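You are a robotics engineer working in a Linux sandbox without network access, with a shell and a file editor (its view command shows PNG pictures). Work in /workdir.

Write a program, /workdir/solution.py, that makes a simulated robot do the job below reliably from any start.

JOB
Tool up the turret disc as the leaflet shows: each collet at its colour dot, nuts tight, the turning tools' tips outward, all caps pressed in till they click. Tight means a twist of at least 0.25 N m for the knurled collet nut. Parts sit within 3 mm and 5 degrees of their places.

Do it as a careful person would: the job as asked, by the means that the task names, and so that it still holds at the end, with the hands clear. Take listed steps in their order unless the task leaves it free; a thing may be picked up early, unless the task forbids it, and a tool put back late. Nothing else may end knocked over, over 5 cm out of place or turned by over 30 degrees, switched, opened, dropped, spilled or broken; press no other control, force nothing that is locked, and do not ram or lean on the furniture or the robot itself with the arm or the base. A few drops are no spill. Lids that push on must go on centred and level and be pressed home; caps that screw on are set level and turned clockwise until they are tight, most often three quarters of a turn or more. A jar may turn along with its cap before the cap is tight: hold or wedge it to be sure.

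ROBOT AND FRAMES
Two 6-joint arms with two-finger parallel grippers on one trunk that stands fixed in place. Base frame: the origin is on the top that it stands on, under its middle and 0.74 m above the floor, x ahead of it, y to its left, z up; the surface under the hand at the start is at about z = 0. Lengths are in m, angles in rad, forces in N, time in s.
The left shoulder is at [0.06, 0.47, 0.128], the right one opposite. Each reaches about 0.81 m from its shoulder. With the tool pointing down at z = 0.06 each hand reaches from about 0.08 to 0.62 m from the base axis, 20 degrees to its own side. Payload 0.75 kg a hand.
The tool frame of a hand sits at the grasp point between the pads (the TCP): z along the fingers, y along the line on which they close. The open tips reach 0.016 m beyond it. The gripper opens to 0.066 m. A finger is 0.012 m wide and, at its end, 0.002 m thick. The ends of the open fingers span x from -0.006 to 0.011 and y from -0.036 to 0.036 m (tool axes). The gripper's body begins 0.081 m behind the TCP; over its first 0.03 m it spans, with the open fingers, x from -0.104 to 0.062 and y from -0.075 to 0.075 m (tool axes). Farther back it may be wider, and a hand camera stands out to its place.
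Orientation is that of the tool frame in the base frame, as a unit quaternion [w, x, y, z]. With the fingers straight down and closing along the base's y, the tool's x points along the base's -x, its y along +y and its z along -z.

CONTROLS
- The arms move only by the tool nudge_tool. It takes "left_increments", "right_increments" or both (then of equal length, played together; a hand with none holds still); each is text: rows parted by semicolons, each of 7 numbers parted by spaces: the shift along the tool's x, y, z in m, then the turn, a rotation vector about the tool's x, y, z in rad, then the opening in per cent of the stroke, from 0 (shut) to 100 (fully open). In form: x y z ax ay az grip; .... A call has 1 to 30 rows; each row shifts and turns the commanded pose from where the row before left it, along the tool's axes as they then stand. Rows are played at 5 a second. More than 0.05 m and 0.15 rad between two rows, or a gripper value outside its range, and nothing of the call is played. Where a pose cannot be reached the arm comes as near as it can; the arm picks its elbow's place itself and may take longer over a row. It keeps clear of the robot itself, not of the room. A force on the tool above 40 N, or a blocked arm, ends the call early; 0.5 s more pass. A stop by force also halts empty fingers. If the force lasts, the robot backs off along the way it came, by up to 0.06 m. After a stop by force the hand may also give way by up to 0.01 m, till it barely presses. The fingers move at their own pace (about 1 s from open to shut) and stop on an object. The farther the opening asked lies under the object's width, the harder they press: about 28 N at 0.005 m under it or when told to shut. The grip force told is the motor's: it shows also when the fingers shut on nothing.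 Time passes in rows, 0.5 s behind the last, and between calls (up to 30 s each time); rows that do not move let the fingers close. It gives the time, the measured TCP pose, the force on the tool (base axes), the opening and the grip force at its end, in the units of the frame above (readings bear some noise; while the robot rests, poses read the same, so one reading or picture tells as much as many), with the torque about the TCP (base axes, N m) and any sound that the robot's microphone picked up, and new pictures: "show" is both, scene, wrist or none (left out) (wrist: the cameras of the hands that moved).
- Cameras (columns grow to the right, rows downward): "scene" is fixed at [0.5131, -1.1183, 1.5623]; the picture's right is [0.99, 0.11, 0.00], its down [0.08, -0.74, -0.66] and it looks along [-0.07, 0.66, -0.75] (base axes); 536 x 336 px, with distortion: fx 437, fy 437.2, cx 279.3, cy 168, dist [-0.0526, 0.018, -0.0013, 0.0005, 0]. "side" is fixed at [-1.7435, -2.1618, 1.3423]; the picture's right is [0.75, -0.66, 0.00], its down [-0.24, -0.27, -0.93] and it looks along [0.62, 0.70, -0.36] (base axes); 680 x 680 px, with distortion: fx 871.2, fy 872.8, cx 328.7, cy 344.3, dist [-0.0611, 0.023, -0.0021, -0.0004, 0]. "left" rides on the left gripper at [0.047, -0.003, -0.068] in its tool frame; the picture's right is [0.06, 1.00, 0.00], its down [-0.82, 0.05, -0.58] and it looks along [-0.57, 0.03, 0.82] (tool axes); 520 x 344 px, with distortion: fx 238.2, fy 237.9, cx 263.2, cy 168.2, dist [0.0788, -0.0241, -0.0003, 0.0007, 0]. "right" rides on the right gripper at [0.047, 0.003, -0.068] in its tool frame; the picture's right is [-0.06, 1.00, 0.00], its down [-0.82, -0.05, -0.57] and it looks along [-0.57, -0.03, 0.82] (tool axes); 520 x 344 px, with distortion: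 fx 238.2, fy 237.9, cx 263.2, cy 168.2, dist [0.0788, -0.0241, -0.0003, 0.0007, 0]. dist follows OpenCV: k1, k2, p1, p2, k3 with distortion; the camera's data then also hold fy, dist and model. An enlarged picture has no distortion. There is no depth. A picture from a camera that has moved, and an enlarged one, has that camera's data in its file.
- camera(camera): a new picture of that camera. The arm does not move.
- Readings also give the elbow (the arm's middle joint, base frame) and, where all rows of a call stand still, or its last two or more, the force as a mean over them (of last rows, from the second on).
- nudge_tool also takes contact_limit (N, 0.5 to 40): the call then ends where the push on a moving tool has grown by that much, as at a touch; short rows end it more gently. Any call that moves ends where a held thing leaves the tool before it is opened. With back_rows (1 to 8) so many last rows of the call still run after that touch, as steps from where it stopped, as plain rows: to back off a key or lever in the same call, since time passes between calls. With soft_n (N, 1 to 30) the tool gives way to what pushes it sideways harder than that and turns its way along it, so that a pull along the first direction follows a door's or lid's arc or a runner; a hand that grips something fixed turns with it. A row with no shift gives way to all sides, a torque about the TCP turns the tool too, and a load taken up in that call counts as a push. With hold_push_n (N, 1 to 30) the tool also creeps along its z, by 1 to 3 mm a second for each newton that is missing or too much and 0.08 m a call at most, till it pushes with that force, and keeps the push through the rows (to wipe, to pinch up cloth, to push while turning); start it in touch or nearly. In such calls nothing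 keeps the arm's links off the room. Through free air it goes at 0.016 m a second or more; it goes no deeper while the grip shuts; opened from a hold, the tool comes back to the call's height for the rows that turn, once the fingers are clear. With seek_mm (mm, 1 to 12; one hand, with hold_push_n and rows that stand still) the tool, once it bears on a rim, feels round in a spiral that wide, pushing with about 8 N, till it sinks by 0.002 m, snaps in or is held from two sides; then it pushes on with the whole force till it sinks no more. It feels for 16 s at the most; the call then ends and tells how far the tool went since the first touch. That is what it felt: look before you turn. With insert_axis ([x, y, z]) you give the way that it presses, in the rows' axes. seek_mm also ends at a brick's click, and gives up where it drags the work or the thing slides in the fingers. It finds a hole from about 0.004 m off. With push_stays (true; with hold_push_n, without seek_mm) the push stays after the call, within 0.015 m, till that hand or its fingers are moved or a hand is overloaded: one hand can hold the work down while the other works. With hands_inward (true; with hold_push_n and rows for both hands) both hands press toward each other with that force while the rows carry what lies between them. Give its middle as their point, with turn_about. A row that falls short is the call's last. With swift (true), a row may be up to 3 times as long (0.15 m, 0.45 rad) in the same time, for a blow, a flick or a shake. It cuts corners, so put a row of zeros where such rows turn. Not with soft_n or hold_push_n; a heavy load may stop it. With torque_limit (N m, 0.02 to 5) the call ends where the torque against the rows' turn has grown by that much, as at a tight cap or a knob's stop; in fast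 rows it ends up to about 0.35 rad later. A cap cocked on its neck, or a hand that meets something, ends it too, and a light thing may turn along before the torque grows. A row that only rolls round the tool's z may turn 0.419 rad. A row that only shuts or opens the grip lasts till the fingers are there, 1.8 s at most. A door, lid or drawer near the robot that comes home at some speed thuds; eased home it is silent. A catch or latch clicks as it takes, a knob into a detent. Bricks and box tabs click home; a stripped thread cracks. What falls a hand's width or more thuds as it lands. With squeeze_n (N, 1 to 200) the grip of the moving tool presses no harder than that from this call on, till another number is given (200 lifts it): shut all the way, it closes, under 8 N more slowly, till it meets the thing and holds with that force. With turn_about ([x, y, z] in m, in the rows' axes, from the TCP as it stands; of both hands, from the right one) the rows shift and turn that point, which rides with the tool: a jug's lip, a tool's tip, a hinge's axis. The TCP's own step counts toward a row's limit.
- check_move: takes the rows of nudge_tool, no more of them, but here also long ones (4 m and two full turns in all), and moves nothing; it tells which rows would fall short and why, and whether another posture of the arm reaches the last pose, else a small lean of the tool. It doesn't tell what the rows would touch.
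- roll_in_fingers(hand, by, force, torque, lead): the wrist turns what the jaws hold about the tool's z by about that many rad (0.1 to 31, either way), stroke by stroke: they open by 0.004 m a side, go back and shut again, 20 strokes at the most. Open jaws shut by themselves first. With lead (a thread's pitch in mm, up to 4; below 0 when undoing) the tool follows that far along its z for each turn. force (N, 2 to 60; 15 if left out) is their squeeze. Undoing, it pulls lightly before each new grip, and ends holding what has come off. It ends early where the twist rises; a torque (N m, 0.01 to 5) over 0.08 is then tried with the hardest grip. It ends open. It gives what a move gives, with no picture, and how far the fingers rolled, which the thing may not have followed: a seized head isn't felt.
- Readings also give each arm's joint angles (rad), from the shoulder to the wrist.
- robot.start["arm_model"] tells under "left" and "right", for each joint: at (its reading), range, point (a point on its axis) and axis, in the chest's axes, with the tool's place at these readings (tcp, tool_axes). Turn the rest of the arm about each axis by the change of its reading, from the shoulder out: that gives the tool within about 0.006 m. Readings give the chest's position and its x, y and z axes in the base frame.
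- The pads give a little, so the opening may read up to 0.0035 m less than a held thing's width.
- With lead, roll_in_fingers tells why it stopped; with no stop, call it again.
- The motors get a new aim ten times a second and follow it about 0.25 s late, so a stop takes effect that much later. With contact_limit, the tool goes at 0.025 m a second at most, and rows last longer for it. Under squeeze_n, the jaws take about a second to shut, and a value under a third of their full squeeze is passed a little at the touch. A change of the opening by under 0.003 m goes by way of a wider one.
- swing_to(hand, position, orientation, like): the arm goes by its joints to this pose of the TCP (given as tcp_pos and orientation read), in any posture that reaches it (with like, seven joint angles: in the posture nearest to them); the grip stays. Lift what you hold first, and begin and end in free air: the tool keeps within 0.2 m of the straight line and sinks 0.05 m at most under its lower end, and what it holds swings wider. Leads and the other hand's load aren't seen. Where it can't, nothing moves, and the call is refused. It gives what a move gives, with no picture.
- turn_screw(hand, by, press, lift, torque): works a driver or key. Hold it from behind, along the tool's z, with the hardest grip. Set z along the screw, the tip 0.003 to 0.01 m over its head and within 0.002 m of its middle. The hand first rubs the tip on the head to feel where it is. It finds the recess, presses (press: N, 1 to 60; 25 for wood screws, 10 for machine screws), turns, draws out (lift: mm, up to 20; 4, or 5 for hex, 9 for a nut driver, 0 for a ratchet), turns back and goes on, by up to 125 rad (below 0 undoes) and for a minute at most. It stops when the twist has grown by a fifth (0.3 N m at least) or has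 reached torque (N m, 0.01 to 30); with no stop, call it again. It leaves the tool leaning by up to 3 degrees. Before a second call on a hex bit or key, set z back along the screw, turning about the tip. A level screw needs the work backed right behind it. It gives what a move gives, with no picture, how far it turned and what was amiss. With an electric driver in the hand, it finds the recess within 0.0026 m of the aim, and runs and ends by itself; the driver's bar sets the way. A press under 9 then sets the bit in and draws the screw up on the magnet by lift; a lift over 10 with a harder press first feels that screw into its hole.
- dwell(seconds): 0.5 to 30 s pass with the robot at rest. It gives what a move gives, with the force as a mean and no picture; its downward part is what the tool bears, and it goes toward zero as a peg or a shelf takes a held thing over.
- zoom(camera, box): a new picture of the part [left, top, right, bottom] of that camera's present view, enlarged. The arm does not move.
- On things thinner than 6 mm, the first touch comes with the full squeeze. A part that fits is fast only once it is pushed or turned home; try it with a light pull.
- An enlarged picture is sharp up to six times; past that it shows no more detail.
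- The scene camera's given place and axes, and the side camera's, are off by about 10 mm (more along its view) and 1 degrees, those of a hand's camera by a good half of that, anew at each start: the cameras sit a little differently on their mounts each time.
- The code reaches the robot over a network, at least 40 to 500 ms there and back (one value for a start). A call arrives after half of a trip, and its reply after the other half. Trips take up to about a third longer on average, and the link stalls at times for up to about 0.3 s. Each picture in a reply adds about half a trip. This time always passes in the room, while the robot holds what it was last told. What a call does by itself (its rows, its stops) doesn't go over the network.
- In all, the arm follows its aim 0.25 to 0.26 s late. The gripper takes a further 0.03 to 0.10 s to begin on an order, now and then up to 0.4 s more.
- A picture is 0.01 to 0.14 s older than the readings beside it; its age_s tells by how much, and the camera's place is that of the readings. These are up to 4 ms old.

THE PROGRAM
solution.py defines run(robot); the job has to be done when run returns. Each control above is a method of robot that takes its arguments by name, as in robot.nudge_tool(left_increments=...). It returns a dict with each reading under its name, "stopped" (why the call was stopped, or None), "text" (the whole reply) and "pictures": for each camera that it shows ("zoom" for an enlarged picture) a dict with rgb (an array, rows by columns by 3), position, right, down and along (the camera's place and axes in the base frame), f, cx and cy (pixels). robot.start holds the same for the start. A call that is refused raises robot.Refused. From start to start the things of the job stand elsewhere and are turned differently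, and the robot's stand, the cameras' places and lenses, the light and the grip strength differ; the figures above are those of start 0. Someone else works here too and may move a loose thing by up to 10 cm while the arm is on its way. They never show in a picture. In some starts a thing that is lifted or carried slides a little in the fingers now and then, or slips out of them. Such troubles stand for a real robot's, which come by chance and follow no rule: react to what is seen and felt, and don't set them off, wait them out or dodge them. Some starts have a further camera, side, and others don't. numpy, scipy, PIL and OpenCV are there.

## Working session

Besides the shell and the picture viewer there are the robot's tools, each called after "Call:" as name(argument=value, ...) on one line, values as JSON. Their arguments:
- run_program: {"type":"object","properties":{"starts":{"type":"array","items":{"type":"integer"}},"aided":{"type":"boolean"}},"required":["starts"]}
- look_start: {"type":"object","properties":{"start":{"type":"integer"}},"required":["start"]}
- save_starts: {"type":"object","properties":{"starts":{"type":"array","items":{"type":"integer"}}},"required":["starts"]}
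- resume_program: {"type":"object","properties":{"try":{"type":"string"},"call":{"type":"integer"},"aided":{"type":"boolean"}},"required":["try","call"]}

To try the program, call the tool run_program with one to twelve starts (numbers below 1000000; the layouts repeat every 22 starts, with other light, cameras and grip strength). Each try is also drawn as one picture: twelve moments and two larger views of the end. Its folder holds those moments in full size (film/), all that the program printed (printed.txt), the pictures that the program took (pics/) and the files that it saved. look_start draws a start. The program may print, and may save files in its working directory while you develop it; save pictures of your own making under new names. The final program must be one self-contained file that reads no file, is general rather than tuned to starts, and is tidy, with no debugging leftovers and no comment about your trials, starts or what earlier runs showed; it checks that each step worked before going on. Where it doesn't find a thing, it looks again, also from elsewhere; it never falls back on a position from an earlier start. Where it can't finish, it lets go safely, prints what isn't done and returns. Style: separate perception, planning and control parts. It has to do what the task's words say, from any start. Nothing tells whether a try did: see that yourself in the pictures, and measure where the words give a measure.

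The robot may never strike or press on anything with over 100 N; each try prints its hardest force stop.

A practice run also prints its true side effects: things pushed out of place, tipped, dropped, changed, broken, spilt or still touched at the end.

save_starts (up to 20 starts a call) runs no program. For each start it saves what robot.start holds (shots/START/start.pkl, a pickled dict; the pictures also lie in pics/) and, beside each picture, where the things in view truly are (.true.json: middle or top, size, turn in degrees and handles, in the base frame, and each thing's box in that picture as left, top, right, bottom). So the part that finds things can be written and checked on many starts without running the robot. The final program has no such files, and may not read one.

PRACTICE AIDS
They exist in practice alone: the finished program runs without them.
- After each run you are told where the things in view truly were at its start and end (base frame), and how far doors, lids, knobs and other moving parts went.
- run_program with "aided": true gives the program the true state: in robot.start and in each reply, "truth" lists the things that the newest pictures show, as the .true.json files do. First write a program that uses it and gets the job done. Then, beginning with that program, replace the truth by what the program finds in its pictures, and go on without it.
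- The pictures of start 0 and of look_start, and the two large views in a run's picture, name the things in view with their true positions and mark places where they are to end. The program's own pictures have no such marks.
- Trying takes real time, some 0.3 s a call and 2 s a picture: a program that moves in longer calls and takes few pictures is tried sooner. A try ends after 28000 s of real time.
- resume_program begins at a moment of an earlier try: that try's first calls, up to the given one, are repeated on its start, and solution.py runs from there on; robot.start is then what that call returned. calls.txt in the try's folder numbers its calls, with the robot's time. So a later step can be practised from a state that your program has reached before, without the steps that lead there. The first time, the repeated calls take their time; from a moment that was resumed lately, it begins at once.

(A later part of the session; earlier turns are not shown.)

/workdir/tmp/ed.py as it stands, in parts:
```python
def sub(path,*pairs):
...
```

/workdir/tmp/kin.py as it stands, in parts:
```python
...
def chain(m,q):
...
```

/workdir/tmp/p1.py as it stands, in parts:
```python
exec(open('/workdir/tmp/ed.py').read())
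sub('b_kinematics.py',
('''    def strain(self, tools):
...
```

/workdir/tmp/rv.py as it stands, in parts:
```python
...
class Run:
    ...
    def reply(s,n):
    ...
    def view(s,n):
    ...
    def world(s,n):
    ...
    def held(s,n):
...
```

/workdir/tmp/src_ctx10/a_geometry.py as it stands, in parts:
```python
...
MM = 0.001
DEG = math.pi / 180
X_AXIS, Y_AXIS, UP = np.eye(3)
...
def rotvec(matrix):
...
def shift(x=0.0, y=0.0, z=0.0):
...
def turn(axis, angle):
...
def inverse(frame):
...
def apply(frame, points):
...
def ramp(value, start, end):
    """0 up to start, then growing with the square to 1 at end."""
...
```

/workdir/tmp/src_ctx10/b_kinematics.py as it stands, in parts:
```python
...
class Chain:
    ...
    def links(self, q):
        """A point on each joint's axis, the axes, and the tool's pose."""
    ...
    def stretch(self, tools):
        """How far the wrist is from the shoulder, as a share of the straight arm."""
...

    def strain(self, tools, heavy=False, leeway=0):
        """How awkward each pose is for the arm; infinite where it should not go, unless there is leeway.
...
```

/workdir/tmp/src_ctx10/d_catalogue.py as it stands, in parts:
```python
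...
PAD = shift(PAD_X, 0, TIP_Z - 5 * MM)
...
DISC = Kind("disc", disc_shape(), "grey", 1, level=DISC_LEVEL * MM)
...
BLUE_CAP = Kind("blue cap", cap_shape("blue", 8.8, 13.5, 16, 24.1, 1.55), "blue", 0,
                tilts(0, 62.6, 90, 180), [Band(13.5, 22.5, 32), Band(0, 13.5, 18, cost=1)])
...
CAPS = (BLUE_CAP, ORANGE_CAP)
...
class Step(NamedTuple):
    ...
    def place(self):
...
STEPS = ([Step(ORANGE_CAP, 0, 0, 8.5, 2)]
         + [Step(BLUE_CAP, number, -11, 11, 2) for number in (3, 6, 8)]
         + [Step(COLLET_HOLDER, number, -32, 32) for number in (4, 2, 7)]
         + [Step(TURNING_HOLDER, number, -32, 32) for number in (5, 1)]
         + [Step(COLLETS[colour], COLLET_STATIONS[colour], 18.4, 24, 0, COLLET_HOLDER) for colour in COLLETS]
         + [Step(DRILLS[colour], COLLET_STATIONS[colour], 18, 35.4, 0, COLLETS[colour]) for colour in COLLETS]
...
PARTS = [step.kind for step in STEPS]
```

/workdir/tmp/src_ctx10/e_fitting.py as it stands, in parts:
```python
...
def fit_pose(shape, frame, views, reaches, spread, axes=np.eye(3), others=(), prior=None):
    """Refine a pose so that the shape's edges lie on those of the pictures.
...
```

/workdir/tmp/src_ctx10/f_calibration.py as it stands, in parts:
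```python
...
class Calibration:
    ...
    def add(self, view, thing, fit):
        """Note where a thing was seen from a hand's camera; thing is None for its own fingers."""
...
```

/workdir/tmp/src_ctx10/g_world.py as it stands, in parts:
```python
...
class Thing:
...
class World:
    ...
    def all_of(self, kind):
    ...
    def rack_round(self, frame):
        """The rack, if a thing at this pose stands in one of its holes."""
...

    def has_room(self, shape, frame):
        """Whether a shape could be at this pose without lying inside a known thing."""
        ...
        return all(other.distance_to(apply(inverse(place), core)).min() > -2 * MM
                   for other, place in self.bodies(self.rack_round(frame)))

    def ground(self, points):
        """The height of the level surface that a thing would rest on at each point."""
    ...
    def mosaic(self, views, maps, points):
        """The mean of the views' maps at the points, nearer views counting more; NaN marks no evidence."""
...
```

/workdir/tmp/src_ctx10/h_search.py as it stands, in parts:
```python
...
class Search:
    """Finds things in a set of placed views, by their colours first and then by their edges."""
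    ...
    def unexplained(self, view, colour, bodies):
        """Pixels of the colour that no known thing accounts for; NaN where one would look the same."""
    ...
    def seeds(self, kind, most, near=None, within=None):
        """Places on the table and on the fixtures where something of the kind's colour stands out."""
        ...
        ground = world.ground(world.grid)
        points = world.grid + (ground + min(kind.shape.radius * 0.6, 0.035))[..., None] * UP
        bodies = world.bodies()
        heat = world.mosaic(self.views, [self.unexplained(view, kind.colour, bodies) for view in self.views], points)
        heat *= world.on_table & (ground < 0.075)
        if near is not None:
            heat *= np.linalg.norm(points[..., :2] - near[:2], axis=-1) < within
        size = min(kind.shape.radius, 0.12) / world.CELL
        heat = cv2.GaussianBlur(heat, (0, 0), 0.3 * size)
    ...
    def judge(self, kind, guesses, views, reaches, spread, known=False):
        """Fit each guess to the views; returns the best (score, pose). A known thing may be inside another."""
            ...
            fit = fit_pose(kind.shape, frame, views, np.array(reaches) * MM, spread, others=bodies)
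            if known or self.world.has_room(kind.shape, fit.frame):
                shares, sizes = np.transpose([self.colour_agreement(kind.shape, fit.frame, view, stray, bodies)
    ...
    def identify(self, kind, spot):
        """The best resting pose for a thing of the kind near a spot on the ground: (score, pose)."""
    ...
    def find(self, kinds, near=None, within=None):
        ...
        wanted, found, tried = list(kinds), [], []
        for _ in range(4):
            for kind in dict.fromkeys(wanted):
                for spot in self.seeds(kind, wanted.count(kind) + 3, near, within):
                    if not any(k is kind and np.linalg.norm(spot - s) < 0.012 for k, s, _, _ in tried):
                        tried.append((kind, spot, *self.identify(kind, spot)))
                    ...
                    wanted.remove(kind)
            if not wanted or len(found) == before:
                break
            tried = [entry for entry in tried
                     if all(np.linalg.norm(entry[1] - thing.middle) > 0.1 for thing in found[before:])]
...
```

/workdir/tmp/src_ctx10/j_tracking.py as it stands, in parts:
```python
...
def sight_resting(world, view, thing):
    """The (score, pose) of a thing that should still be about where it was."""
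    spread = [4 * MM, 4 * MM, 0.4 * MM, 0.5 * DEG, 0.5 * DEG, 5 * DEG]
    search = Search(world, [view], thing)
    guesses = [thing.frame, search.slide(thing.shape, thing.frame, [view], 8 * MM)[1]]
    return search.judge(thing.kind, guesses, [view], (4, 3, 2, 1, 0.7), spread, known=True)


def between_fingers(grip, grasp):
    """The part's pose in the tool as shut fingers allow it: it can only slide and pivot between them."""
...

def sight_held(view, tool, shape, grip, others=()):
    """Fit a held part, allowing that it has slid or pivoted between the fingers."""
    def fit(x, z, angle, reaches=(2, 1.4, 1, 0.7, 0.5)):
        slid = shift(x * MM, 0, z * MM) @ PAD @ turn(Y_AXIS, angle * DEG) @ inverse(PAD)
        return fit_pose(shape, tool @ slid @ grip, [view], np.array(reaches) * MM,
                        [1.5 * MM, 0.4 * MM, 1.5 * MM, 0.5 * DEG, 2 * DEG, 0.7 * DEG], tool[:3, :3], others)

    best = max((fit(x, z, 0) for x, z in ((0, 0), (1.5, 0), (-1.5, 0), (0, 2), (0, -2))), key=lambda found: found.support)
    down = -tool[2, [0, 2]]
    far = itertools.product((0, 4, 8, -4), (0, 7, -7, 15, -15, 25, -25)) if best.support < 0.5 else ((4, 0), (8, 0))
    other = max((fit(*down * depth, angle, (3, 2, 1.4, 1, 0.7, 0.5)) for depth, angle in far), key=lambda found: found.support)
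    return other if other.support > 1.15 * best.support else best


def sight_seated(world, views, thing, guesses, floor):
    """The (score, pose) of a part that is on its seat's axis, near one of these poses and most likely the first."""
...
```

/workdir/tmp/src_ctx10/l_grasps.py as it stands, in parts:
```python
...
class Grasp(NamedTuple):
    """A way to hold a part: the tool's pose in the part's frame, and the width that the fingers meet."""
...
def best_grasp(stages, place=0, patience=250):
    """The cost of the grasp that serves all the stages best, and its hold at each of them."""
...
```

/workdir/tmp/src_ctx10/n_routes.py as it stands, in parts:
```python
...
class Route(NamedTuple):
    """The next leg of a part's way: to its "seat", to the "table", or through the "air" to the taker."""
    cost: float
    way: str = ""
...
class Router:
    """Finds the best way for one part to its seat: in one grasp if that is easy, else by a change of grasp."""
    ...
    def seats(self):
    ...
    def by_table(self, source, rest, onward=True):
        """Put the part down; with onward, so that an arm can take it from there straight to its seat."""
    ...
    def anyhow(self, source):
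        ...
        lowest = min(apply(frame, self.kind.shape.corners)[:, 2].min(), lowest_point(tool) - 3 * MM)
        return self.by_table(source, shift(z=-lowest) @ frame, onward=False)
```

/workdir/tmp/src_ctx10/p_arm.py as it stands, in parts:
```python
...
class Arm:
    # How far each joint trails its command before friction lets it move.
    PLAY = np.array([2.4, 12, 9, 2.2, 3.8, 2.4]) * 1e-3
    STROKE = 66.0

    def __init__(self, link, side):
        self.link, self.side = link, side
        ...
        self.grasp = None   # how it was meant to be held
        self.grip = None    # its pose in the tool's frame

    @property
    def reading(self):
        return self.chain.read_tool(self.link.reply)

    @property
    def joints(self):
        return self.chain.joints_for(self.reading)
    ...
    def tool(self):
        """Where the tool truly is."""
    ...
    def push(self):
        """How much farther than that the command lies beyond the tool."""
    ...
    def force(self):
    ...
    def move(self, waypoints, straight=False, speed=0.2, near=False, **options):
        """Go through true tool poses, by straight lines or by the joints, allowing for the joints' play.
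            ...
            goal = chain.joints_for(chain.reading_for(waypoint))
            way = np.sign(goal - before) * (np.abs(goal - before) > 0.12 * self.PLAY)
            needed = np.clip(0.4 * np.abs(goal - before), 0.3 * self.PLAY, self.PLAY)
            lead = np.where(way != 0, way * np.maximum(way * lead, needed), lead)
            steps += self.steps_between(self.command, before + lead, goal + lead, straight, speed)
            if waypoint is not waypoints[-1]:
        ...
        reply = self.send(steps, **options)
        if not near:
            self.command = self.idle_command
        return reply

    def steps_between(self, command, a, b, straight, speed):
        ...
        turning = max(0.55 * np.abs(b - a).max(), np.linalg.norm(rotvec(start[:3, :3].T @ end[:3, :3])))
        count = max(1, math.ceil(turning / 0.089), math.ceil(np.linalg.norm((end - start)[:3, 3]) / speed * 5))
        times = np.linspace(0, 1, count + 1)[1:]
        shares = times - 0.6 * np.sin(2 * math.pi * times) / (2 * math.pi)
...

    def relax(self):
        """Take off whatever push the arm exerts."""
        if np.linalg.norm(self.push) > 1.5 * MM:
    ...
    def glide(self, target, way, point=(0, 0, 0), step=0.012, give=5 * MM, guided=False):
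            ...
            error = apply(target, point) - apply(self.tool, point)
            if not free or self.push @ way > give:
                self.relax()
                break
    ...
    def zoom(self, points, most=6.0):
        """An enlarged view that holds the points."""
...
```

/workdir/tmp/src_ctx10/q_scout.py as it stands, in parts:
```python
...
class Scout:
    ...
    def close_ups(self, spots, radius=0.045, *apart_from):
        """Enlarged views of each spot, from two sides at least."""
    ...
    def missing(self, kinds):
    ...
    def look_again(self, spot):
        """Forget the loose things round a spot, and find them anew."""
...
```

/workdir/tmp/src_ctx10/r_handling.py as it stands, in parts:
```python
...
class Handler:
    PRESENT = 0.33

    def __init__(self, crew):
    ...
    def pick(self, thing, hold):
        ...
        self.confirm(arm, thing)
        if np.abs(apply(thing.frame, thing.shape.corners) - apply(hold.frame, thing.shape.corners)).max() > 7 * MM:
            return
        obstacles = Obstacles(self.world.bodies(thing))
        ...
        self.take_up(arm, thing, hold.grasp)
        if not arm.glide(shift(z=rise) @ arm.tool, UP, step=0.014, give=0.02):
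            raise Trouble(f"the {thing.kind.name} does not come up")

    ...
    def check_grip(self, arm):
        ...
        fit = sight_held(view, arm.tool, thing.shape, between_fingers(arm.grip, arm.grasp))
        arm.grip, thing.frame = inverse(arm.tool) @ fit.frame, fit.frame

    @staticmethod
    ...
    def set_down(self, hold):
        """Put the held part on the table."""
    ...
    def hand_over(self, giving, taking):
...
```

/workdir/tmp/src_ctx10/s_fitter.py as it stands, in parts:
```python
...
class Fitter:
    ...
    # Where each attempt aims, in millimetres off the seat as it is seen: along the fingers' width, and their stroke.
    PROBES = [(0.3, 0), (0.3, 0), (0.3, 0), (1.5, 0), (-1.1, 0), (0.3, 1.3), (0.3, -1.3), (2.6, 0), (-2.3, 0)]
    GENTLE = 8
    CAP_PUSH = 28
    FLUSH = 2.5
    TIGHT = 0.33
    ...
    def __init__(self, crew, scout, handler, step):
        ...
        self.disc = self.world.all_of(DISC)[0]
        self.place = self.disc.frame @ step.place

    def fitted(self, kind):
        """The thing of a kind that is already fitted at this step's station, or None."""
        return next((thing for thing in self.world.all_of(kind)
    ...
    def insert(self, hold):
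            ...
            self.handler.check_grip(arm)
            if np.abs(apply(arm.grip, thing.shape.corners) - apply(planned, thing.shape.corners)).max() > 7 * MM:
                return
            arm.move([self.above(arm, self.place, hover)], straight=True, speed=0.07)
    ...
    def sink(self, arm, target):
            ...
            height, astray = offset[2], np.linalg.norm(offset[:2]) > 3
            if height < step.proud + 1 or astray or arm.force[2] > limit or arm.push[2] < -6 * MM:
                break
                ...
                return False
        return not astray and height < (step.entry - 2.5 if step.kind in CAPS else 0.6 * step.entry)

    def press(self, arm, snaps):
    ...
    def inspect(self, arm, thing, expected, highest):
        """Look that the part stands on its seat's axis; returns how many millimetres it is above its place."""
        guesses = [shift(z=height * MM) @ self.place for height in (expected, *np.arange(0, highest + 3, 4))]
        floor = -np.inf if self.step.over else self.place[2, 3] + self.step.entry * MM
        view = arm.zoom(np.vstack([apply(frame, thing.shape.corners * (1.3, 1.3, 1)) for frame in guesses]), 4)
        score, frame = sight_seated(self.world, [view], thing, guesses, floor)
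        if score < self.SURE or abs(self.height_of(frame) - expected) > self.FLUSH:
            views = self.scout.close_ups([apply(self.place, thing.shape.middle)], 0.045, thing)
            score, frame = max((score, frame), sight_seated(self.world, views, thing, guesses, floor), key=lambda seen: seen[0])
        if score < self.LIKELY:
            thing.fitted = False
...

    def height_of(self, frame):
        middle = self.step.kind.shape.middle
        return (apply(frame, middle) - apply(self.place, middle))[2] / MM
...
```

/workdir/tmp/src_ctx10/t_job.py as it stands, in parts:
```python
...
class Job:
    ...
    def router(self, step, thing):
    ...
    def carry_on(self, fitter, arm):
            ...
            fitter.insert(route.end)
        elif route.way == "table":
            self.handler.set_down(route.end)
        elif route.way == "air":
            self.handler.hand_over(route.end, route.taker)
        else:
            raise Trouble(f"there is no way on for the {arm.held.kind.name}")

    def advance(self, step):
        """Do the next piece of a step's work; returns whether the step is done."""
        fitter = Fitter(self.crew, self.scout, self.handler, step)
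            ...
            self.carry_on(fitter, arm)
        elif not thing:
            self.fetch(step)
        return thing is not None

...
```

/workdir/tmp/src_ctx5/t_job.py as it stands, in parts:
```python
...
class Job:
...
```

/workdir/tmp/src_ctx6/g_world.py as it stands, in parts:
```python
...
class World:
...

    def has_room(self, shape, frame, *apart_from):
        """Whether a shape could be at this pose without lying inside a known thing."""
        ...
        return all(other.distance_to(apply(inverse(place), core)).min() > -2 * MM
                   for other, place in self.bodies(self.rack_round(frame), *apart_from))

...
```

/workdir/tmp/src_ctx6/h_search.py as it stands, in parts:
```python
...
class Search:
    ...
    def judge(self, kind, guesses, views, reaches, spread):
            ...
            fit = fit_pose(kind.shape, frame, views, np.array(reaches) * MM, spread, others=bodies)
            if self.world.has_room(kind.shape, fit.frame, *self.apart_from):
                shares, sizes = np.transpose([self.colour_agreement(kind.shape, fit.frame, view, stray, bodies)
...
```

```bash
cd /workdir; cat > tmp/p2.py <<'E'
exec(open('/workdir/tmp/ed.py').read())
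sub('p_arm.py',
('''    # How far each joint trails its command before friction lets it move.
    PLAY = np.array([2.4, 12, 9, 2.2, 3.8, 2.4]) * 1e-3
    STROKE = 66.0
''','''    STROKE = 66.0
    TOUCH = 4.5   # a force that tells a touch from the joints' friction
'''),
('''        self.grip = None    # its pose in the tool's frame
''','''        self.grip = None    # its pose in the tool's frame
        self.sure = False   # whether that pose was plainly seen
'''),
('''    @property
    def idle_command(self):
        """The command, as far as the joints' play accounts for it."""
        return self.joints + np.clip(self.command - self.joints, -self.PLAY, self.PLAY)
''','''    @property
    def idle_command(self):
        """The command, as far as the joints' play accounts for it."""
        play = self.chain.play(self.joints)
        return self.joints + np.clip(self.command - self.joints, -play, play)
'''),
('''            way = np.sign(goal - before) * (np.abs(goal - before) > 0.12 * self.PLAY)
            needed = np.clip(0.4 * np.abs(goal - before), 0.3 * self.PLAY, self.PLAY)
            lead = np.where(way != 0, way * np.maximum(way * lead, needed), lead)
''','''            swing, play = np.abs(goal - before), chain.play(goal)
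            way = np.sign(goal - before) * (swing > 0.12 * play)
            lead = np.where(way != 0, way * np.clip(np.maximum(way * lead, 0.4 * swing), 0.3 * play, play), lead)
'''),
('''        if not near:
            self.command = self.idle_command
''','''        if not near and not reply["stopped"]:
            self.command = np.where(swing > 0.05, self.joints + lead, self.idle_command)
'''),
('''        count = max(1, math.ceil(turning / 0.089), math.ceil(np.linalg.norm((end - start)[:3, 3]) / speed * 5))
''','''        caution = 1 + ramp(self.chain.stretch(np.array([start, end])).max(), 0.93, 0.96)
        count = max(1, math.ceil(caution * max(turning / 0.089, np.linalg.norm((end - start)[:3, 3]) / speed * 5)))
'''),
('''    def relax(self):
''','''    def held_back(self, way, give):
        """Whether something keeps the tool from following its command along a way, by more than give."""
        return self.push @ way > give + (0 if self.force @ way < -self.TOUCH else 0.01)

    def relax(self):
'''),
('''            if not free or self.push @ way > give:
''','''            if not free or self.held_back(way, give):
'''))
sub('b_kinematics.py',
('''    def strain(self,''','''    def play(self, q):
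        """How far each joint trails its command before friction lets it move."""
        reach = np.linalg.norm((self.links(q)[2][:3, 3] - self.shoulder)[:2])
        return np.array([2.4, 4 + 21 * reach, 9, 2.2, 3.8, 2.4]) * 1e-3

    def strain(self,'''))
sub('j_tracking.py',
('''    def fit(x, z, angle, reaches=(2, 1.4, 1, 0.7, 0.5)):
        slid = shift(x * MM, 0, z * MM) @ PAD @ turn(Y_AXIS, angle * DEG) @ inverse(PAD)
        return fit_pose(shape, tool @ slid @ grip, [view], np.array(reaches) * MM,
                        [1.5 * MM, 0.4 * MM, 1.5 * MM, 0.5 * DEG, 2 * DEG, 0.7 * DEG], tool[:3, :3], others)

    best = max((fit(x, z, 0) for x, z in ((0, 0), (1.5, 0), (-1.5, 0), (0, 2), (0, -2))), key=lambda found: found.support)
    down = -tool[2, [0, 2]]
    far = itertools.product((0, 4, 8, -4), (0, 7, -7, 15, -15, 25, -25)) if best.support < 0.5 else ((4, 0), (8, 0))
    other = max((fit(*down * depth, angle, (3, 2, 1.4, 1, 0.7, 0.5)) for depth, angle in far), key=lambda found: found.support)
    return other if other.support > 1.15 * best.support else best
''','''    def best_of(start, moves, reaches):
        slips = [shift(*offset * MM) @ PAD @ turn(Y_AXIS, angle * DEG) @ inverse(PAD) for offset, angle in moves]
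        return max((fit_pose(shape, tool @ slip @ start, [view], np.array(reaches) * MM,
                             [1.5 * MM, 0.7 * MM, 1.5 * MM, 0.5 * DEG, 2 * DEG, 0.7 * DEG], tool[:3, :3])
                    for slip in slips), key=lambda fit: fit.support)

    fine, down = (2, 1.4, 1, 0.7, 0.5), -tool[2, :3] * (1, 0, 1)
    near = [(offset, 0) for offset in np.vstack([np.zeros(3), np.eye(3), -np.eye(3)]) * (1.5, 1.5, 2)]
    best = best_of(grip, near, fine)
    far = itertools.product((0, 4, 8, -4), (0, 7, -7, 15, -15, 25, -25)) if best.support < 0.5 else ((4, 0), (8, 0))
    other = best_of(grip, [(down * depth, angle) for depth, angle in far], (3, *fine))
    if best.support < 0.5:
        other = best_of(inverse(tool) @ other.frame, near, fine)
    return other if other.support > 1.15 * best.support else best
'''),
('def sight_held(view, tool, shape, grip, others=()):','def sight_held(view, tool, shape, grip):'))
E
python tmp/p2.py; cat tmp/dev.py | head -40; sed -n 1,30p tmp/t64.py; cat tmp/t69.py
```

```text
import glob,os,sys,pickle,json,time
_src=''.join(open(f).read()+'\n\n' for f in sorted(glob.glob('/workdir/src/*.py')) if os.path.basename(f)<os.environ.get('UPTO','z'))
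open('/workdir/tmp/_all.py','w').write(_src)
exec(compile(_src,'/workdir/tmp/_all.py','exec'))
np.set_printoptions(precision=3,suppress=True,linewidth=170)
def draw(view,items,scale=2,box=None):
    im=cv2.resize(view.rgb[:,:,::-1],None,fx=scale,fy=scale,interpolation=cv2.INTER_CUBIC)
    cols=[(0,0,255),(0,255,255),(255,0,255),(0,255,0)]
    for k,(shape,T) in enumerate(items):
        _,px,_,_=outline_in(view,shape,T)
        for u,v in (px+0.5)*scale-0.5: cv2.circle(im,(int(round(u)),int(round(v))),0 if scale<2 else 1,cols[k%4],-1)
    return im
def grid(ims,nc,path='/workdir/tmp/v.png'):
    h=max(i.shape[0] for i in ims); w=max(i.shape[1] for i in ims)
    ims=[np.pad(i,((0,h-i.shape[0]),(0,w-i.shape[1]),(0,0))) for i in ims]
    while len(ims)%nc: ims.append(np.zeros_like(ims[0]))
    cv2.imwrite(path,np.vstack([np.hstack(ims[i:i+nc]) for i in range(0,len(ims),nc)]))
def loadpic(path):
    path=path.replace('.png','').replace('.json','')
    c=json.load(open(path+'.json')); c['rgb']=cv2.imread(path+'.png')[:,:,::-1].copy(); return c
from scipy.spatial import cKDTree
def refine_params(fn,par,obs,reaches,free=None,prior=None,names=None,others=None):
    """obs: list of dict(v,T); joint GN over shape parameters, each view's pose free"""
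    par=np.array(par,float); free=list(range(len(par))) if free is None else free
    for reach in reaches:
        S=fn(par); Sd=[fn(par+1e-3*np.eye(len(par))[i]) for i in free]
        A=np.eye(len(free))*0.5; b=np.zeros(len(free)); keep=[]; res=[]
        for o in obs:
            v,T=o['v'],o['T']; P,N,F,w,w0=match_edges(v,S,T,reach*o.get('k',1),o.get('others',()))
            if len(P)<10: continue
            f=lambda T,P:((v.project(apply(T,P))-F)*N).sum(1)
            r=f(T,P); J=np.column_stack([(f(T@twist(e*1e-5),P)-r)/1e-5 for e in np.eye(6)])
            eye=inverse(T)[:3,3]; K=[]
            for s in Sd:
                Q=s.seen_from(eye)[0]; d,i=cKDTree(Q).query(P); K.append(np.where(d<1e-5,(f(T,Q[i])-r)/1e-3,0))
            K=np.column_stack(K); ww=w/(1+(r/(0.3*reach*o.get('k',1)))**2)**2
            H=J.T@(J*ww[:,None])+np.diag(o.get('damp',[1e3]*3+[1e1]*3)); Hi=np.linalg.inv(H); C=J.T@(K*ww[:,None]); g=J.T@(ww*r)
            A+=K.T@(K*ww[:,None])-C.T@Hi@C; b+=K.T@(ww*r)-C.T@Hi@g; keep.append((o,Hi,C,g)); res.append(np.sqrt((ww*r*r).sum()/ww.sum()))
        dp=-np.linalg.solve(A,b); par[free]+=dp
        for o,Hi,C,g in keep: o['T']=o['T']@twist(-Hi@(g+C@dp))
exec(open('/workdir/tmp/rv.py').read())
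np.set_printoptions(precision=2,suppress=True,linewidth=200)
def desc(h):
    if h.chain is None: return '-'
    G=h.grasp.frame; return '%s p%d az%d h%.0f w%d c%.1f o%d'%(h.chain.side[0],angle_between(G[:3,2],-UP)/DEG*(1 if G[2,0]>=0 else -1),h.grasp.family[1] if h.grasp.family else -1,apply(G,(PAD_X,0,TIP_Z))[2]*1000,h.grasp.width,h.cost,h.opening)
def show(r): return '%s %.1f %s | %s | %s %s'%(r.way,r.cost,desc(r.start),desc(r.end),desc(r.taker),'' if r.way!='table' else r.end.frame[:3].ravel()[[3,7,8,9,10]])
for name,a,b in(('035_start134',1405,1420),('035_start136',1114,1128)):
    R=Run(name); W=R.world(a); step=STEPS[-2]; th=W.all_of(step.kind)[0]; chains=list(R.chains.values())
    r=Router(W,chains,step,th,W.all_of(DISC)[0].frame@step.place); print(name,'disc',W.all_of(DISC)[0].frame[:2,3],'target',r.target[:2,3],heading(r.target)/DEG,'thing',th.frame[:3,3],heading(th.frame)/DEG)
    d=r.direct(r.picks); print(show(d)); print(show(r.indirect(r.picks,d)))
    for s in r.picks:
        print(' air',show(r.by_air(s)))
        for rest in step.kind.rests: print(' ',show(r.by_table(s,rest)))
    W=R.world(b); S=R.state(b)['arms'][1]; th=W.things[S['held']]
    r=Router(W,chains,step,th,W.all_of(DISC)[0].frame@step.place); s=InHand(chains[1],step.kind,Grasp(*S['grasp'])._replace(frame=inverse(S['grip'])))
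    print('held',untwist(S['grip']@S['grasp'][0]),show(r.direct([s])),show(r.by_air(s)))
    for rest in step.kind.rests: print(' ',show(r.by_table(s,rest)))
import re,sys,glob,numpy as np,collections
ENT={'orange':8.5,'blue':11,'collet':32,'turning':32,'red':24,'yellow':24,'green':24,'spot':35.4,'twist':35.4,'reamer':35.4,'nut':17,'facing':24,'threading':24}
out=collections.defaultdict(list)
for d in sys.argv[1:]:
    cur=None
    for l in open(d+'/dev.txt'):
        m=re.match(r'\[(\d+)\] insert the (\w+) .*([lr]) p(-?\d+) h',l)
        if m: cur=m.group(2),m.group(3),int(m.group(4))
        m=re.match(r'\[(\d+)\]  lower (True|False) \(.*?\)(.*)',l)
        if m and cur and m.group(3).strip():
            P=np.array([[float(x) for x in re.sub(r'\(.*','',t).split(',')] for t in m.group(3).split()]); e=ENT[cur[0]]
            k=np.argmax(P[:,2]<e-1.5) if (P[:,2]<e-1.5).any() else len(P)-1
            if P[k,2]>e+4: continue
            k=k if m.group(2)=='True' else min(k,int(np.argmax(P[:,2]<P[:,2].min()+2.5)))
            g={'red':'collets','yellow':'collets','green':'collets','spot':'drills','twist':'drills','reamer':'drills','facing':'tools','threading':'tools','collet':'holders','turning':'holders'}.get(cur[0],cur[0])
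            out[g].append((cur[2],m.group(2)[0],P[k,0],P[k,1],P[k,2]))
for g,v in out.items():
    print(g)
    for t in 'TF': print('  ',t,' '.join('p%d(%.1f,%.1f%s)'%(p,x,y,'' if t=='T' else '@%d'%z) for p,ok,x,y,z in sorted(v) if ok==t))
```

```bash
cd /workdir; cat > tmp/t70.py <<'E'
exec(open('/workdir/tmp/rv.py').read())
np.set_printoptions(precision=1,suppress=True,linewidth=200)
for name in sys.argv[1:]:
    R=Run(name); t0=time.time(); k=0
    for f in R.D['fits']:
        if f[1]!='held': continue
        n=f[0]; kind,grip,g=R.held(n)
        if kind is None: continue
        v=R.view(n); tool=R.tool(n); G=between_fingers(grip,Grasp(*g))
        fit=sight_held(v,tool,kind.shape,G); k+=1
        old=fit_pose(kind.shape,f[2],[v],np.array([.5])*MM,[1e-6]*6)
        a,b=inverse(tool)@f[2],inverse(tool)@fit.frame
        d=(b-a)[:3,3]/MM
        if np.abs(d).max()>0.4 or fit.support<0.35: print(name[-3:],n,kind.name,'%.2f -> %.2f'%(old.support,fit.support),'old',(a-G)[:3,3]/MM,'new',(b-G)[:3,3]/MM,rotvec(b[:3,:3]@G[:3,:3].T)/DEG)
    print(name,k,'%.1f s each'%((time.time()-t0)/k))
E
(python tmp/t70.py 035_start134 035_start136 > tmp/o1.txt 2>&1 & python tmp/t70.py 035_start137 035_start138 > tmp/o2.txt 2>&1; wait); cat tmp/o1.txt tmp/o2.txt
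```

```text
134 325 collet holder 0.22 -> 0.37 old [ 2.4 -0.5  0.6] new [ 2.1 -1.   0.7] [-0.1  0.7  0.3]
134 460 turning holder 0.44 -> 0.62 old [ 1.4 -0.1  0.8] new [ 0.9 -2.   1.3] [-0.1  0.8  0.1]
134 681 spot drill 0.75 -> 0.79 old [ 0.1 -0.   2. ] new [-0.  -0.1 -2.2] [-0.   0.2 -0. ]
134 784 twist drill 0.77 -> 0.72 old [ 1.   0.2 -2.4] new [ 0.2 -0.3  0.9] [-0.1  0.9 -0.3]
134 837 reamer 0.58 -> 0.66 old [ 0.  -0.2 -0. ] new [-1.4 -0.1  0.1] [-0.1  0.2 -0.4]
134 856 reamer 0.54 -> 0.52 old [-0.8  0.3  0.3] new [ 0.5  0.4 -1.1] [-0.1  1.3 -0.3]
134 874 reamer 0.85 -> 0.87 old [ 0.  -0.2 -0. ] new [ 0.6 -0.2 -0.7] [-0.   0.2 -0.1]
134 876 reamer 0.71 -> 0.77 old [ 0.4 -0.2 -2.4] new [-0.4 -0.6 -0. ] [-0.1 -0.2 -0.2]
134 894 reamer 0.76 -> 0.78 old [-0.4 -0.4 -1.5] new [ 0.2 -0.5 -1.3] [-0.  -0.8 -0. ]
134 1061 nut 0.33 -> 0.58 old [ 2.3 -0.2 -2.3] new [ 2.  -0.3 -1.8] [ 0.8 11.9 -0.6]
134 1451 facing tool 0.40 -> 0.56 old [  2.6   0.7 -10.9] new [  2.6  -1.  -10.9] [ -0.1 -22.9  -0.3]
134 1466 facing tool 0.19 -> 0.21 old [ 0.1  0.1 -1.4] new [0.4 1.1 0.5] [-0.2  0.2 -0.1]
134 1483 facing tool 0.25 -> 0.25 old [ 0.   0.4 -0. ] new [-0.3  0.4  0.3] [-0.2 -0.1 -0.3]
134 1485 facing tool 0.22 -> 0.23 old [-0.6  0.1  0.8] new [ 0.7  0.2 -1.1] [-0.1  0.6 -0.3]
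134 1503 facing tool 0.21 -> 0.21 old [-1.4  0.   1.9] new [-0.7  0.2  1.1] [0.1 0.6 0. ]
134 1523 facing tool 0.21 -> 0.24 old [-2.9  0.1  1.7] new [-6.1  0.   6. ] [ 0.  -0.5  0.2]
134 1541 facing tool 0.23 -> 0.18 old [-5.   0.   1.3] new [ 0.3 -1.9  0.2] [-0.   0.   0.2]
134 1560 facing tool 0.24 -> 0.18 old [-6.   0.3  2.2] new [-8.4  1.1  2.2] [-0.3 -4.1 -0.9]
134 1579 facing tool 0.28 -> 0.19 old [-5.6  0.1  0.4] new [-7.9 -1.   5.2] [-0.1 -1.7  0.3]
134 1600 facing tool 0.29 -> 0.30 old [0. 0. 0.] new [-0.6  0.2  0.7] [-0.   0.6 -0.1]
134 1602 facing tool 0.31 -> 0.30 old [-0.2  0.2  0.2] new [-0.2  0.2  0.1] [ 0.1  0.1 -0.1]
035_start134 49 0.2 s each
136 546 green collet 0.40 -> 0.47 old [ 0.3 -0.  -2.9] new [-0.7  1.2 -0.1] [ 0.1  1.  -0.2]
136 700 reamer 0.57 -> 0.62 old [ 0.6 -0.7  2.2] new [ 0.5 -0.8  2.7] [0.1 0.6 0.3]
035_start136 26 0.1 s each
137 378 collet holder 0.42 -> 0.51 old [-2.2 -0.1  1.4] new [-3.4  0.   0.7] [ 0.3 -4.5 -0.1]
137 624 collet holder 0.24 -> 0.57 old [-0.3  0.6  0.8] new [ 0.2  1.2 -1. ] [ 0.2  0.1 -0.3]
137 643 collet holder 0.27 -> 0.59 old [-1.2  0.5  3.3] new [ 0.1  1.3 -1. ] [ 0.1 -0.2 -0.3]
137 661 collet holder 0.27 -> 0.54 old [1.9 0.4 1.8] new [-0.2  1.5 -1.7] [-0.  -0.2 -0.3]
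137 679 collet holder 0.28 -> 0.59 old [2.1 0.2 2. ] new [ 0.2  1.4 -1.1] [ 0.1 -0.2 -0.3]
137 696 collet holder 0.27 -> 0.59 old [1.8 0.2 1.9] new [-0.   1.6 -1. ] [-0.  -0.3 -0.2]
137 713 collet holder 0.29 -> 0.58 old [1.5 0.5 1.8] new [-0.2  1.6 -1.4] [-0.  -0.2 -0.3]
137 731 collet holder 0.26 -> 0.58 old [2.3 0.2 1.9] new [ 0.4  1.8 -1. ] [ 0.1 -0.2 -0.3]
137 748 collet holder 0.26 -> 0.57 old [1.7 0.3 1.9] new [-0.1  1.6 -0.9] [-0.  -0.3 -0.3]
137 765 collet holder 0.26 -> 0.58 old [1.8 0.4 2.2] new [-0.   2.1 -0.7] [-0.  -0.3 -0.3]
137 786 collet holder 0.28 -> 0.28 old [2.1 0.  0. ] new [ 2.1 -0.   0. ] [-0.2  0.4  0.4]
137 899 turning holder 0.36 -> 0.48 old [0.7 0.6 1.2] new [0.5 1.  2.1] [-0.2  0.4  0.1]
137 922 turning holder 0.49 -> 0.44 old [-1.4 -0.8 -2.4] new [-2.5 -1.2 -2.1] [ 0.3 -1.4 -0.4]
137 1037 green collet 0.65 -> 0.72 old [0.8 0.6 1.1] new [0.9 1.2 1.4] [-0.   2.4 -0. ]
035_start137 39 0.2 s each
138 356 collet holder 0.63 -> 0.57 old [2.6 0.  0.9] new [ 0.8  0.3 -0.1] [-0.2  1.7 -0.2]
138 367 collet holder 0.34 -> 0.59 old [-0.   0.2 -0. ] new [ 1.7 -0.2 -1. ] [-0.1  2.3 -0.1]
138 370 collet holder 0.40 -> 0.55 old [10.9  0.5  1.8] new [9.6 0.7 1.2] [-0.1 12.7 -0.1]
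138 961 nut 0.63 -> 0.64 old [0.1 0.4 0.1] new [ 0.4  0.6 -0.3] [ 0.1  0.6 -0.1]
138 1197 threading tool 0.64 -> 0.70 old [-0.9  0.8  0.9] new [-2.2  1.2  7.4] [-0.2  0.3  1.1]
138 1232 threading tool 0.46 -> 0.43 old [-0.6  0.1 -0.1] new [-1.2 -0.  -0.3] [-0.   0.3 -0. ]
138 1250 threading tool 0.35 -> 0.49 old [-0.6 -0.4 -1. ] new [ 4.  -0.2  1.4] [-0.3  7.8 -0.1]
035_start138 27 0.1 s each
```

```bash
cd /workdir; cat > tmp/p3.py <<'E'
exec(open('/workdir/tmp/ed.py').read())
sub('j_tracking.py',
('''                    for slip in slips), key=lambda fit: fit.support)
''','''                    for slip in slips), key=lambda fit: fit.support - 6 * shape.moved(tool @ start, fit.frame))
'''),
('''    """The (score, pose) of a thing that should still be about where it was."""
''','''    """The (score, pose) of a thing that should still be about where it was, though it may have tipped over."""
'''),
('''    return search.judge(thing.kind, guesses, [view], (4, 3, 2, 1, 0.7), spread, known=True)
''','''    score, frame = search.judge(thing.kind, guesses, [view], (4, 3, 2, 1, 0.7), spread, known=True)
    if score < 0.55 and not world.rack_round(frame):
        tipped = search.identify(thing.kind, thing.middle * (1, 1, 0) + UP * world.ground(thing.middle))
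        if tipped[0] > max(1.2 * score, Search.PLAIN):
            return tipped
    return score, frame
'''))
sub('g_world.py',
('def has_room(self, shape, frame):','def has_room(self, shape, frame, *apart_from):'),
('self.bodies(self.rack_round(frame)))','self.bodies(self.rack_round(frame), *apart_from))'))
sub('h_search.py',
('self.world.has_room(kind.shape, fit.frame):','self.world.has_room(kind.shape, fit.frame, *self.apart_from):'),
('''        points = world.grid + (ground + min(kind.shape.radius * 0.6, 0.035))[..., None] * UP
        bodies = world.bodies()
        heat = world.mosaic(self.views, [self.unexplained(view, kind.colour, bodies) for view in self.views], points)
''','''        bodies = world.bodies()
        strays = [self.unexplained(view, kind.colour, bodies) for view in self.views]
        high, low = min(kind.shape.radius * 0.6, 0.035), min(apply(rest, kind.shape.middle)[2] for rest in kind.rests)
        heat = np.max([world.mosaic(self.views, strays, world.grid + (ground + height)[..., None] * UP)
                       for height in ([high, low] if low < high - 8 * MM else [high])], axis=0)
'''),
('''        for _ in range(4):
            for kind in dict.fromkeys(wanted):
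                for spot in self.seeds(kind, wanted.count(kind) + 3, near, within):
''','''        for spare in (0, 0, 10, 20):
            for kind in dict.fromkeys(wanted):
                for spot in self.seeds(kind, wanted.count(kind) + max(3, spare // len(set(wanted))), near, within):
'''),
('''            if not wanted or len(found) == before:
                break
''',''))
sub('n_routes.py',
('''    """The next leg of a part's way: to its "seat", to the "table", or through the "air" to the taker."""
''','''    """The next leg of a part's way: to its "seat", to the "table" or there "anyhow", or through the "air" to the taker."""
'''),
('''        return self.by_table(source, shift(z=-lowest) @ frame, onward=False)''',
'''        route = self.by_table(source, shift(z=-lowest) @ frame, onward=False)
        return route._replace(way=route.way and "anyhow")'''))
sub('r_handling.py',
('''        if np.abs(apply(thing.frame, thing.shape.corners) - apply(hold.frame, thing.shape.corners)).max() > 7 * MM:
''','''        if thing.shape.moved(hold.frame, thing.frame) > 7 * MM:
'''),
('UP, step=0.014, give=0.02):','UP, step=0.014, give=0.03):'),
('''        arm.grip, thing.frame = inverse(arm.tool) @ fit.frame, fit.frame
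''','''        arm.grip, arm.sure, thing.frame = inverse(arm.tool) @ fit.frame, fit.support > self.HELD, fit.frame
'''),
('''    PRESENT = 0.33
''','''    PRESENT, HELD = 0.33, 0.35
'''))
sub('s_fitter.py',
('''    PROBES = [(0.3, 0), (0.3, 0), (0.3, 0), (1.5, 0), (-1.1, 0), (0.3, 1.3), (0.3, -1.3), (2.6, 0), (-2.3, 0)]
''','''    PROBES = [(0.3, 0), (0.3, 0), (-1, 0), (1.5, 0), (0.3, 0), (0.3, 1.3), (0.3, -1.3), (-2.3, 0), (2.6, 0)]
'''),
('FLUSH = 2.5','FLUSH = 4'),
('''            if np.abs(apply(arm.grip, thing.shape.corners) - apply(planned, thing.shape.corners)).max() > 7 * MM:
''','''            if thing.shape.moved(planned, arm.grip) > 7 * MM:
'''),
('''UP, step=0.014, give=0.02)
            arm.move([raised''','''UP, step=0.014, give=0.03)
            arm.move([raised'''),
('arm.force[2] > limit or arm.push[2] < -6 * MM:','arm.force[2] > limit or arm.held_back(-UP, 6 * MM):'),
('''        return not astray and height < (step.entry - 2.5 if step.kind in CAPS else 0.6 * step.entry)
''','''        inside = step.entry - 2.5 if step.kind in CAPS else max(step.proud + 2.5, (0.6 if arm.sure else 0.3) * step.entry)
        return not astray and height < inside
'''),
('''        guesses = [shift(z=height * MM) @ self.place for height in (expected, *np.arange(0, highest + 3, 4))]
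        floor = -np.inf if self.step.over else self.place[2, 3] + self.step.entry * MM
        view = arm.zoom(np.vstack([apply(frame, thing.shape.corners * (1.3, 1.3, 1)) for frame in guesses]), 4)
        score, frame = sight_seated(self.world, [view], thing, guesses, floor)
        if score < self.SURE or abs(self.height_of(frame) - expected) > self.FLUSH:
            views = self.scout.close_ups([apply(self.place, thing.shape.middle)], 0.045, thing)
            score, frame = max((score, frame), sight_seated(self.world, views, thing, guesses, floor), key=lambda seen: seen[0])
''','''        guesses = [shift(z=height * MM) @ self.place for height in (expected, *np.arange(0, highest + 3, 4))]
        view = arm.zoom(np.vstack([apply(frame, thing.shape.corners * (1.3, 1.3, 1)) for frame in guesses]), 4)
        score, frame = sight_seated(self.world, [view], thing, guesses, self.mouth)
        if score < self.SURE or abs(self.height_of(frame) - expected) > self.FLUSH:
            score, frame = max((score, frame), self.look_round(thing, guesses), key=lambda seen: seen[0])
'''),
('''    def height_of(self, frame):
''','''    def look_round(self, thing, guesses):
        views = self.scout.close_ups([apply(self.place, thing.shape.middle)], 0.045, thing)
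        return sight_seated(self.world, views, thing, guesses, self.mouth)

    def search_seat(self):
        """Look whether a part that was lost sight of has got into this seat; returns whether it is home there."""
        step, thing = self.step, Thing(self.step.kind, self.place)
        score, thing.frame = self.look_round(thing, [shift(z=z * MM) @ self.place for z in np.arange(step.proud, step.entry, 4)])
        if score > self.SURE:
            self.world.things.append(thing)
            if step.kind not in CAPS and self.height_of(thing.frame) < step.proud + self.FLUSH:
                thing.frame, thing.fitted = self.place, True
        return thing.fitted

    def height_of(self, frame):
'''),
('''        self.place = self.disc.frame @ step.place

''','''        self.place = self.disc.frame @ step.place
        self.mouth = -np.inf if step.over else self.place[2, 3] + step.entry * MM   # the part is hidden below this

'''))
sub('t_job.py',
('''        elif route.way == "table":
            self.handler.set_down(route.end)
        elif route.way == "air":
            self.handler.hand_over(route.end, route.taker)
''','''        elif route.way == "air":
            self.handler.hand_over(route.end, route.taker)
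        elif route.way:
            self.handler.set_down(route.end)
            if route.way == "anyhow" or not arm.sure:
                self.scout.look_again(router.thing.middle)
'''),
('''        elif not thing:
            self.fetch(step)
''','''        elif not thing and not (step.kind in self.scout.missing(PARTS) and fitter.search_seat()):
            self.fetch(step)
'''))
E
python tmp/p3.py; grep -n "def \|^class " src/a_geometry.py; sed -n '/def distance_to/,/def hides/p' src/a_geometry.py
```

```text
24:def unit(v):
29:def rot(vector):
34:def rotvec(matrix):
38:def pose(position=(0, 0, 0), axes=np.eye(3)):
45:def shift(x=0.0, y=0.0, z=0.0):
49:def turn(axis, angle):
53:def twist(values):
58:def untwist(frame):
62:def inverse(frame):
66:def adjoint(frame):
72:def apply(frame, points):
76:def angle_between(a, b):
80:def wrap(angle, period=2 * math.pi):
84:def ramp(value, start, end):
89:def blend(a, b, share):
94:def swing(a, b):
102:def heading(frame):
106:def rectangle(half_x, half_y, corner=0.0):
115:def regular(sides, apothem):
120:class Solid:
123:    def __init__(self, corners, colour, spacing):
138:class Shape:
144:    def __init__(self, spacing=2.0):
151:    def in_colour(self, colour):
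156:    def _add(self, points, tangents, normal_a, normal_b, weight):
161:    def line(self, start, end, normal_a, normal_b, weight=1.0):
168:    def outline(self, corners, z, weight=1.0):
174:    def circle(self, radius, z, centre=(0, 0), faces=((0, 1), (0, 1)), weight=1.0):
183:    def solid(self, corners):
187:    def box(self, xs, ys, zs):
190:    def prism(self, corners, bottom, top, weight=1.0, foot=1.0):
201:    def lathe(self, profile, centre=(0, 0), weight=1.0):
217:    def corners(self):
221:    def skin(self):
225:    def bounds(self):
229:    def middle(self):
233:    def radius(self):
236:    def hides(self, points, eye, margin=0.0):
253:    def planes(self):
258:    def distance_to(self, points):
262:    def seen_from(self, eye):
    def distance_to(self, points):
        """About how far each point is from the body; negative inside."""
        return (self.planes[..., :3] @ points.T - self.planes[..., 3:]).max(axis=1).min(axis=0)

    def seen_from(self, eye):
        """Points, tangents and weights of the edges that are visible from the eye."""
        sight = unit(eye - self.edges[:, :3])
        facing = np.maximum((sight * self.edges[:, 6:9]).sum(1), (sight * self.edges[:, 9:12]).sum(1))
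        rows = [self.edges[facing > 0.03][:, [0, 1, 2, 3, 4, 5, 12]]]
        for along, (out, up), centre, weight in self.cones:
            x, y, z = eye - centre
            radius, height = along[0]
            cosine = (out * radius - up * (z - height)) / (out * math.hypot(x, y) + 1e-12)
            if abs(cosine) < 1:
                for angle in math.atan2(y, x) + np.array([1, -1]) * math.acos(cosine):
                    radial = np.array([math.cos(angle), math.sin(angle), 0])
                    points = centre + along[:, :1] * radial + along[:, 1:] * UP
                    rows.append(np.hstack([points, np.tile([*(out * UP - up * radial), weight], (len(points), 1))]))
        rows = np.vstack(rows)
        rows = rows[~self.hides(rows[:, :3], eye)]
        return rows[:, :3], rows[:, 3:6], rows[:, 6]
```

```bash
cd /workdir; cat > tmp/p4.py <<'E'
exec(open('/workdir/tmp/ed.py').read())
sub('a_geometry.py',
('''    def seen_from(self, eye):
''','''    def moved(self, before, after):
        """The longest way that any of its corners has gone between two poses."""
        return np.linalg.norm(apply(after, self.corners) - apply(before, self.corners), axis=1).max()

    def seen_from(self, eye):
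'''))
E
python tmp/p4.py; python tmp/t66.py | tail -8; cat tmp/sv.py | head -30; cat > tmp/t71.py <<'E'
exec(open('/workdir/tmp/t15.py').read().split("first=")[0])
st=118
C,V,D=load(st); E=pickle.load(open('tmp/world%d.pkl'%st,'rb')); W=World(C.values())
for n,f in E['things'][3:]: W.add(KINDS[n],f)
W.on_table=E.get('on_table',W.on_table)
disc=W.all_of(DISC)[0].frame
for t in W.things: print(t.kind.name,t.middle,'%.2f'%t.frame[2,2])
for t in W.all_of(BLUE_CAP):
  for step in STEPS[1:4]:
    r=Router(W,list(C.values()),step,t,disc@step.place)
    print(t.middle,step,[best_grasp([p])[0] for p in r.picks],[best_grasp([p])[0] for p in r.seats.values()])
E
python tmp/t71.py
```

```text
[(1157, 'cr'), (1159, 'cr'), (1161, 'cr'), (1163, 'cr'), (1165, 'cr'), (1167, 'cr'), (1169, 'zr'), (1170, 'zr'), (1171, 'zr'), (1173, 'zr'), (1174, 'zr'), (1175, 'zr'), (1177, 'zr'), (1178, 'zr'), (1180, 'zr'), (1181, 'zr'), (1184, 'cl'), (1186, 'cl'), (1188, 'cl'), (1190, 'cl'), (1192, 'cl'), (1194, 'cl'), (1196, 'cl'), (1198, 'cl'), (1200, 'cl'), (1203, 'cl'), (1206, 'cl'), (1208, 'cl'), (1210, 'cl'), (1212, 'cl'), (1214, 'cr'), (1216, 'cr'), (1218, 'cr'), (1220, 'cr'), (1222, 'cr'), (1224, 'cr'), (1226, 'cr'), (1228, 'cr'), (1230, 'cr'), (1232, 'cr'), (1234, 'cr'), (1237, 'cr'), (1240, 'cr'), (1244, 'cr'), (1246, 'zr'), (1247, 'zr'), (1248, 'zr'), (1250, 'zr'), (1251, 'zr'), (1252, 'zr'), (1254, 'cl'), (1256, 'cl'), (1259, 'cl')]
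True
[array([0.4 , 0.01, 0.06]), array([0.41, 0.06, 0.06]), array([0.26, 0.05, 0.06]), array([0.24, 0.01, 0.06])]
0.5356751875148299 [[ 0.02  0.   -1.    0.54]
 [-0.    1.    0.   -0.48]
 [ 1.    0.    0.02  0.  ]]
exec(open('/workdir/tmp/dev.py').read())
def load(st):
    D=pickle.load(open(glob.glob('/workdir/runs/01[2-5]_start%d/survey.pkl'%st)[0],'rb'))
    C={s:Chain(D['start'],s) for s in('left','right')}
    V=[HandView(d['cam'],C[d['side']],d['r']) for d in D['data']]
    return C,V,D
def calibrate(C,V,D):
    W=World(C.values()); cal=Calibration(list(C.values()))
    for s,c in C.items():
        VV=[v for v in V if v.chain is c]
        c.camera_gains=TABLE_COLOUR/np.median(np.vstack([v.table_colour() for v in VV]),axis=0).astype(np.float32)
        d=[d for d in D['data'] if d['side']==s][0]
        v=HandView(dict(d['cam'],rgb=np.median([x.rgb for x in VV],0)),c,d['r']); v.blocked[:]=False
        f=fit_pose(finger_shape(round(v.gap/MM,1)),v.frame@inverse(c.true_mount()),[v],np.array([8,6,4,3,2,1,.6,.6])*MM,[6*MM]*3+[.5*DEG]*3)
        if f.support<0.6: print('fingers',f.support)
        cal.add(v,None,f); c.calibrated=True
    cal.solve(); disc=None; used=set()
    for v in V: v.relocate()
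    for i,v in enumerate(V):
        f=find_disc_in(v)
        if f: disc=disc or W.add(DISC,f.frame); cal.add(v,disc,f); used.add(i)
    cal.solve()
    for v in V: v.relocate()
    for i,v in enumerate(V):
        if i in used: continue
        f=fit_pose(DISC.shape,disc.frame,[v],[0.012,0.008,0.006,0.004,0.002],[0.01]*3+[0.03]*3)
        if f.support>0.42 and f.seen>100: cal.add(v,disc,f); used.add(i)
    cal.solve()
    for v in V: v.relocate()
    return W,cal
mast [-0.099  0.     0.35 ] 1.00
arm base [0.017 0.47  0.075] 1.00
arm base [ 0.017 -0.47   0.075] 1.00
disc [0.375 0.15  0.043] 1.00
leaflet [0.706 0.148 0.13 ] 1.00
plate [0.431 0.434 0.018] 1.00
rack [ 0.405 -0.158  0.014] 1.00
blue cap [0.336 0.334 0.013] 0.45
collet holder [0.209 0.164 0.037] 1.00
nut [0.137 0.016 0.013] 1.00
nut [ 0.112 -0.124  0.01 ] 1.00
orange cap [0.459 0.353 0.046] 1.00
nut [ 0.217 -0.133  0.01 ] 1.00
turning holder [0.591 0.407 0.035] 1.00
collet holder [0.227 0.263 0.036] 1.00
collet holder [0.56  0.267 0.036] 1.00
blue cap [0.227 0.55  0.01 ] 1.00
[0.336 0.334 0.013] the blue cap at station 3 [inf, inf] [np.float64(1.8453840050148491), np.float64(2.7912772315689134)]
[0.336 0.334 0.013] the blue cap at station 6 [inf, inf] [np.float64(1.46745972334864), inf]
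[0.336 0.334 0.013] the blue cap at station 8 [inf, inf] [np.float64(1.4568889221114492), inf]
[0.227 0.55  0.01 ] the blue cap at station 3 [np.float64(0.6250242488599251), inf] [np.float64(1.8453840050148491), np.float64(2.7912772315689134)]
[0.227 0.55  0.01 ] the blue cap at station 6 [np.float64(0.6250242488599251), inf] [np.float64(1.46745972334864), inf]
[0.227 0.55  0.01 ] the blue cap at station 8 [np.float64(0.6250242488599251), inf] [np.float64(1.4568889221114492), inf]
```

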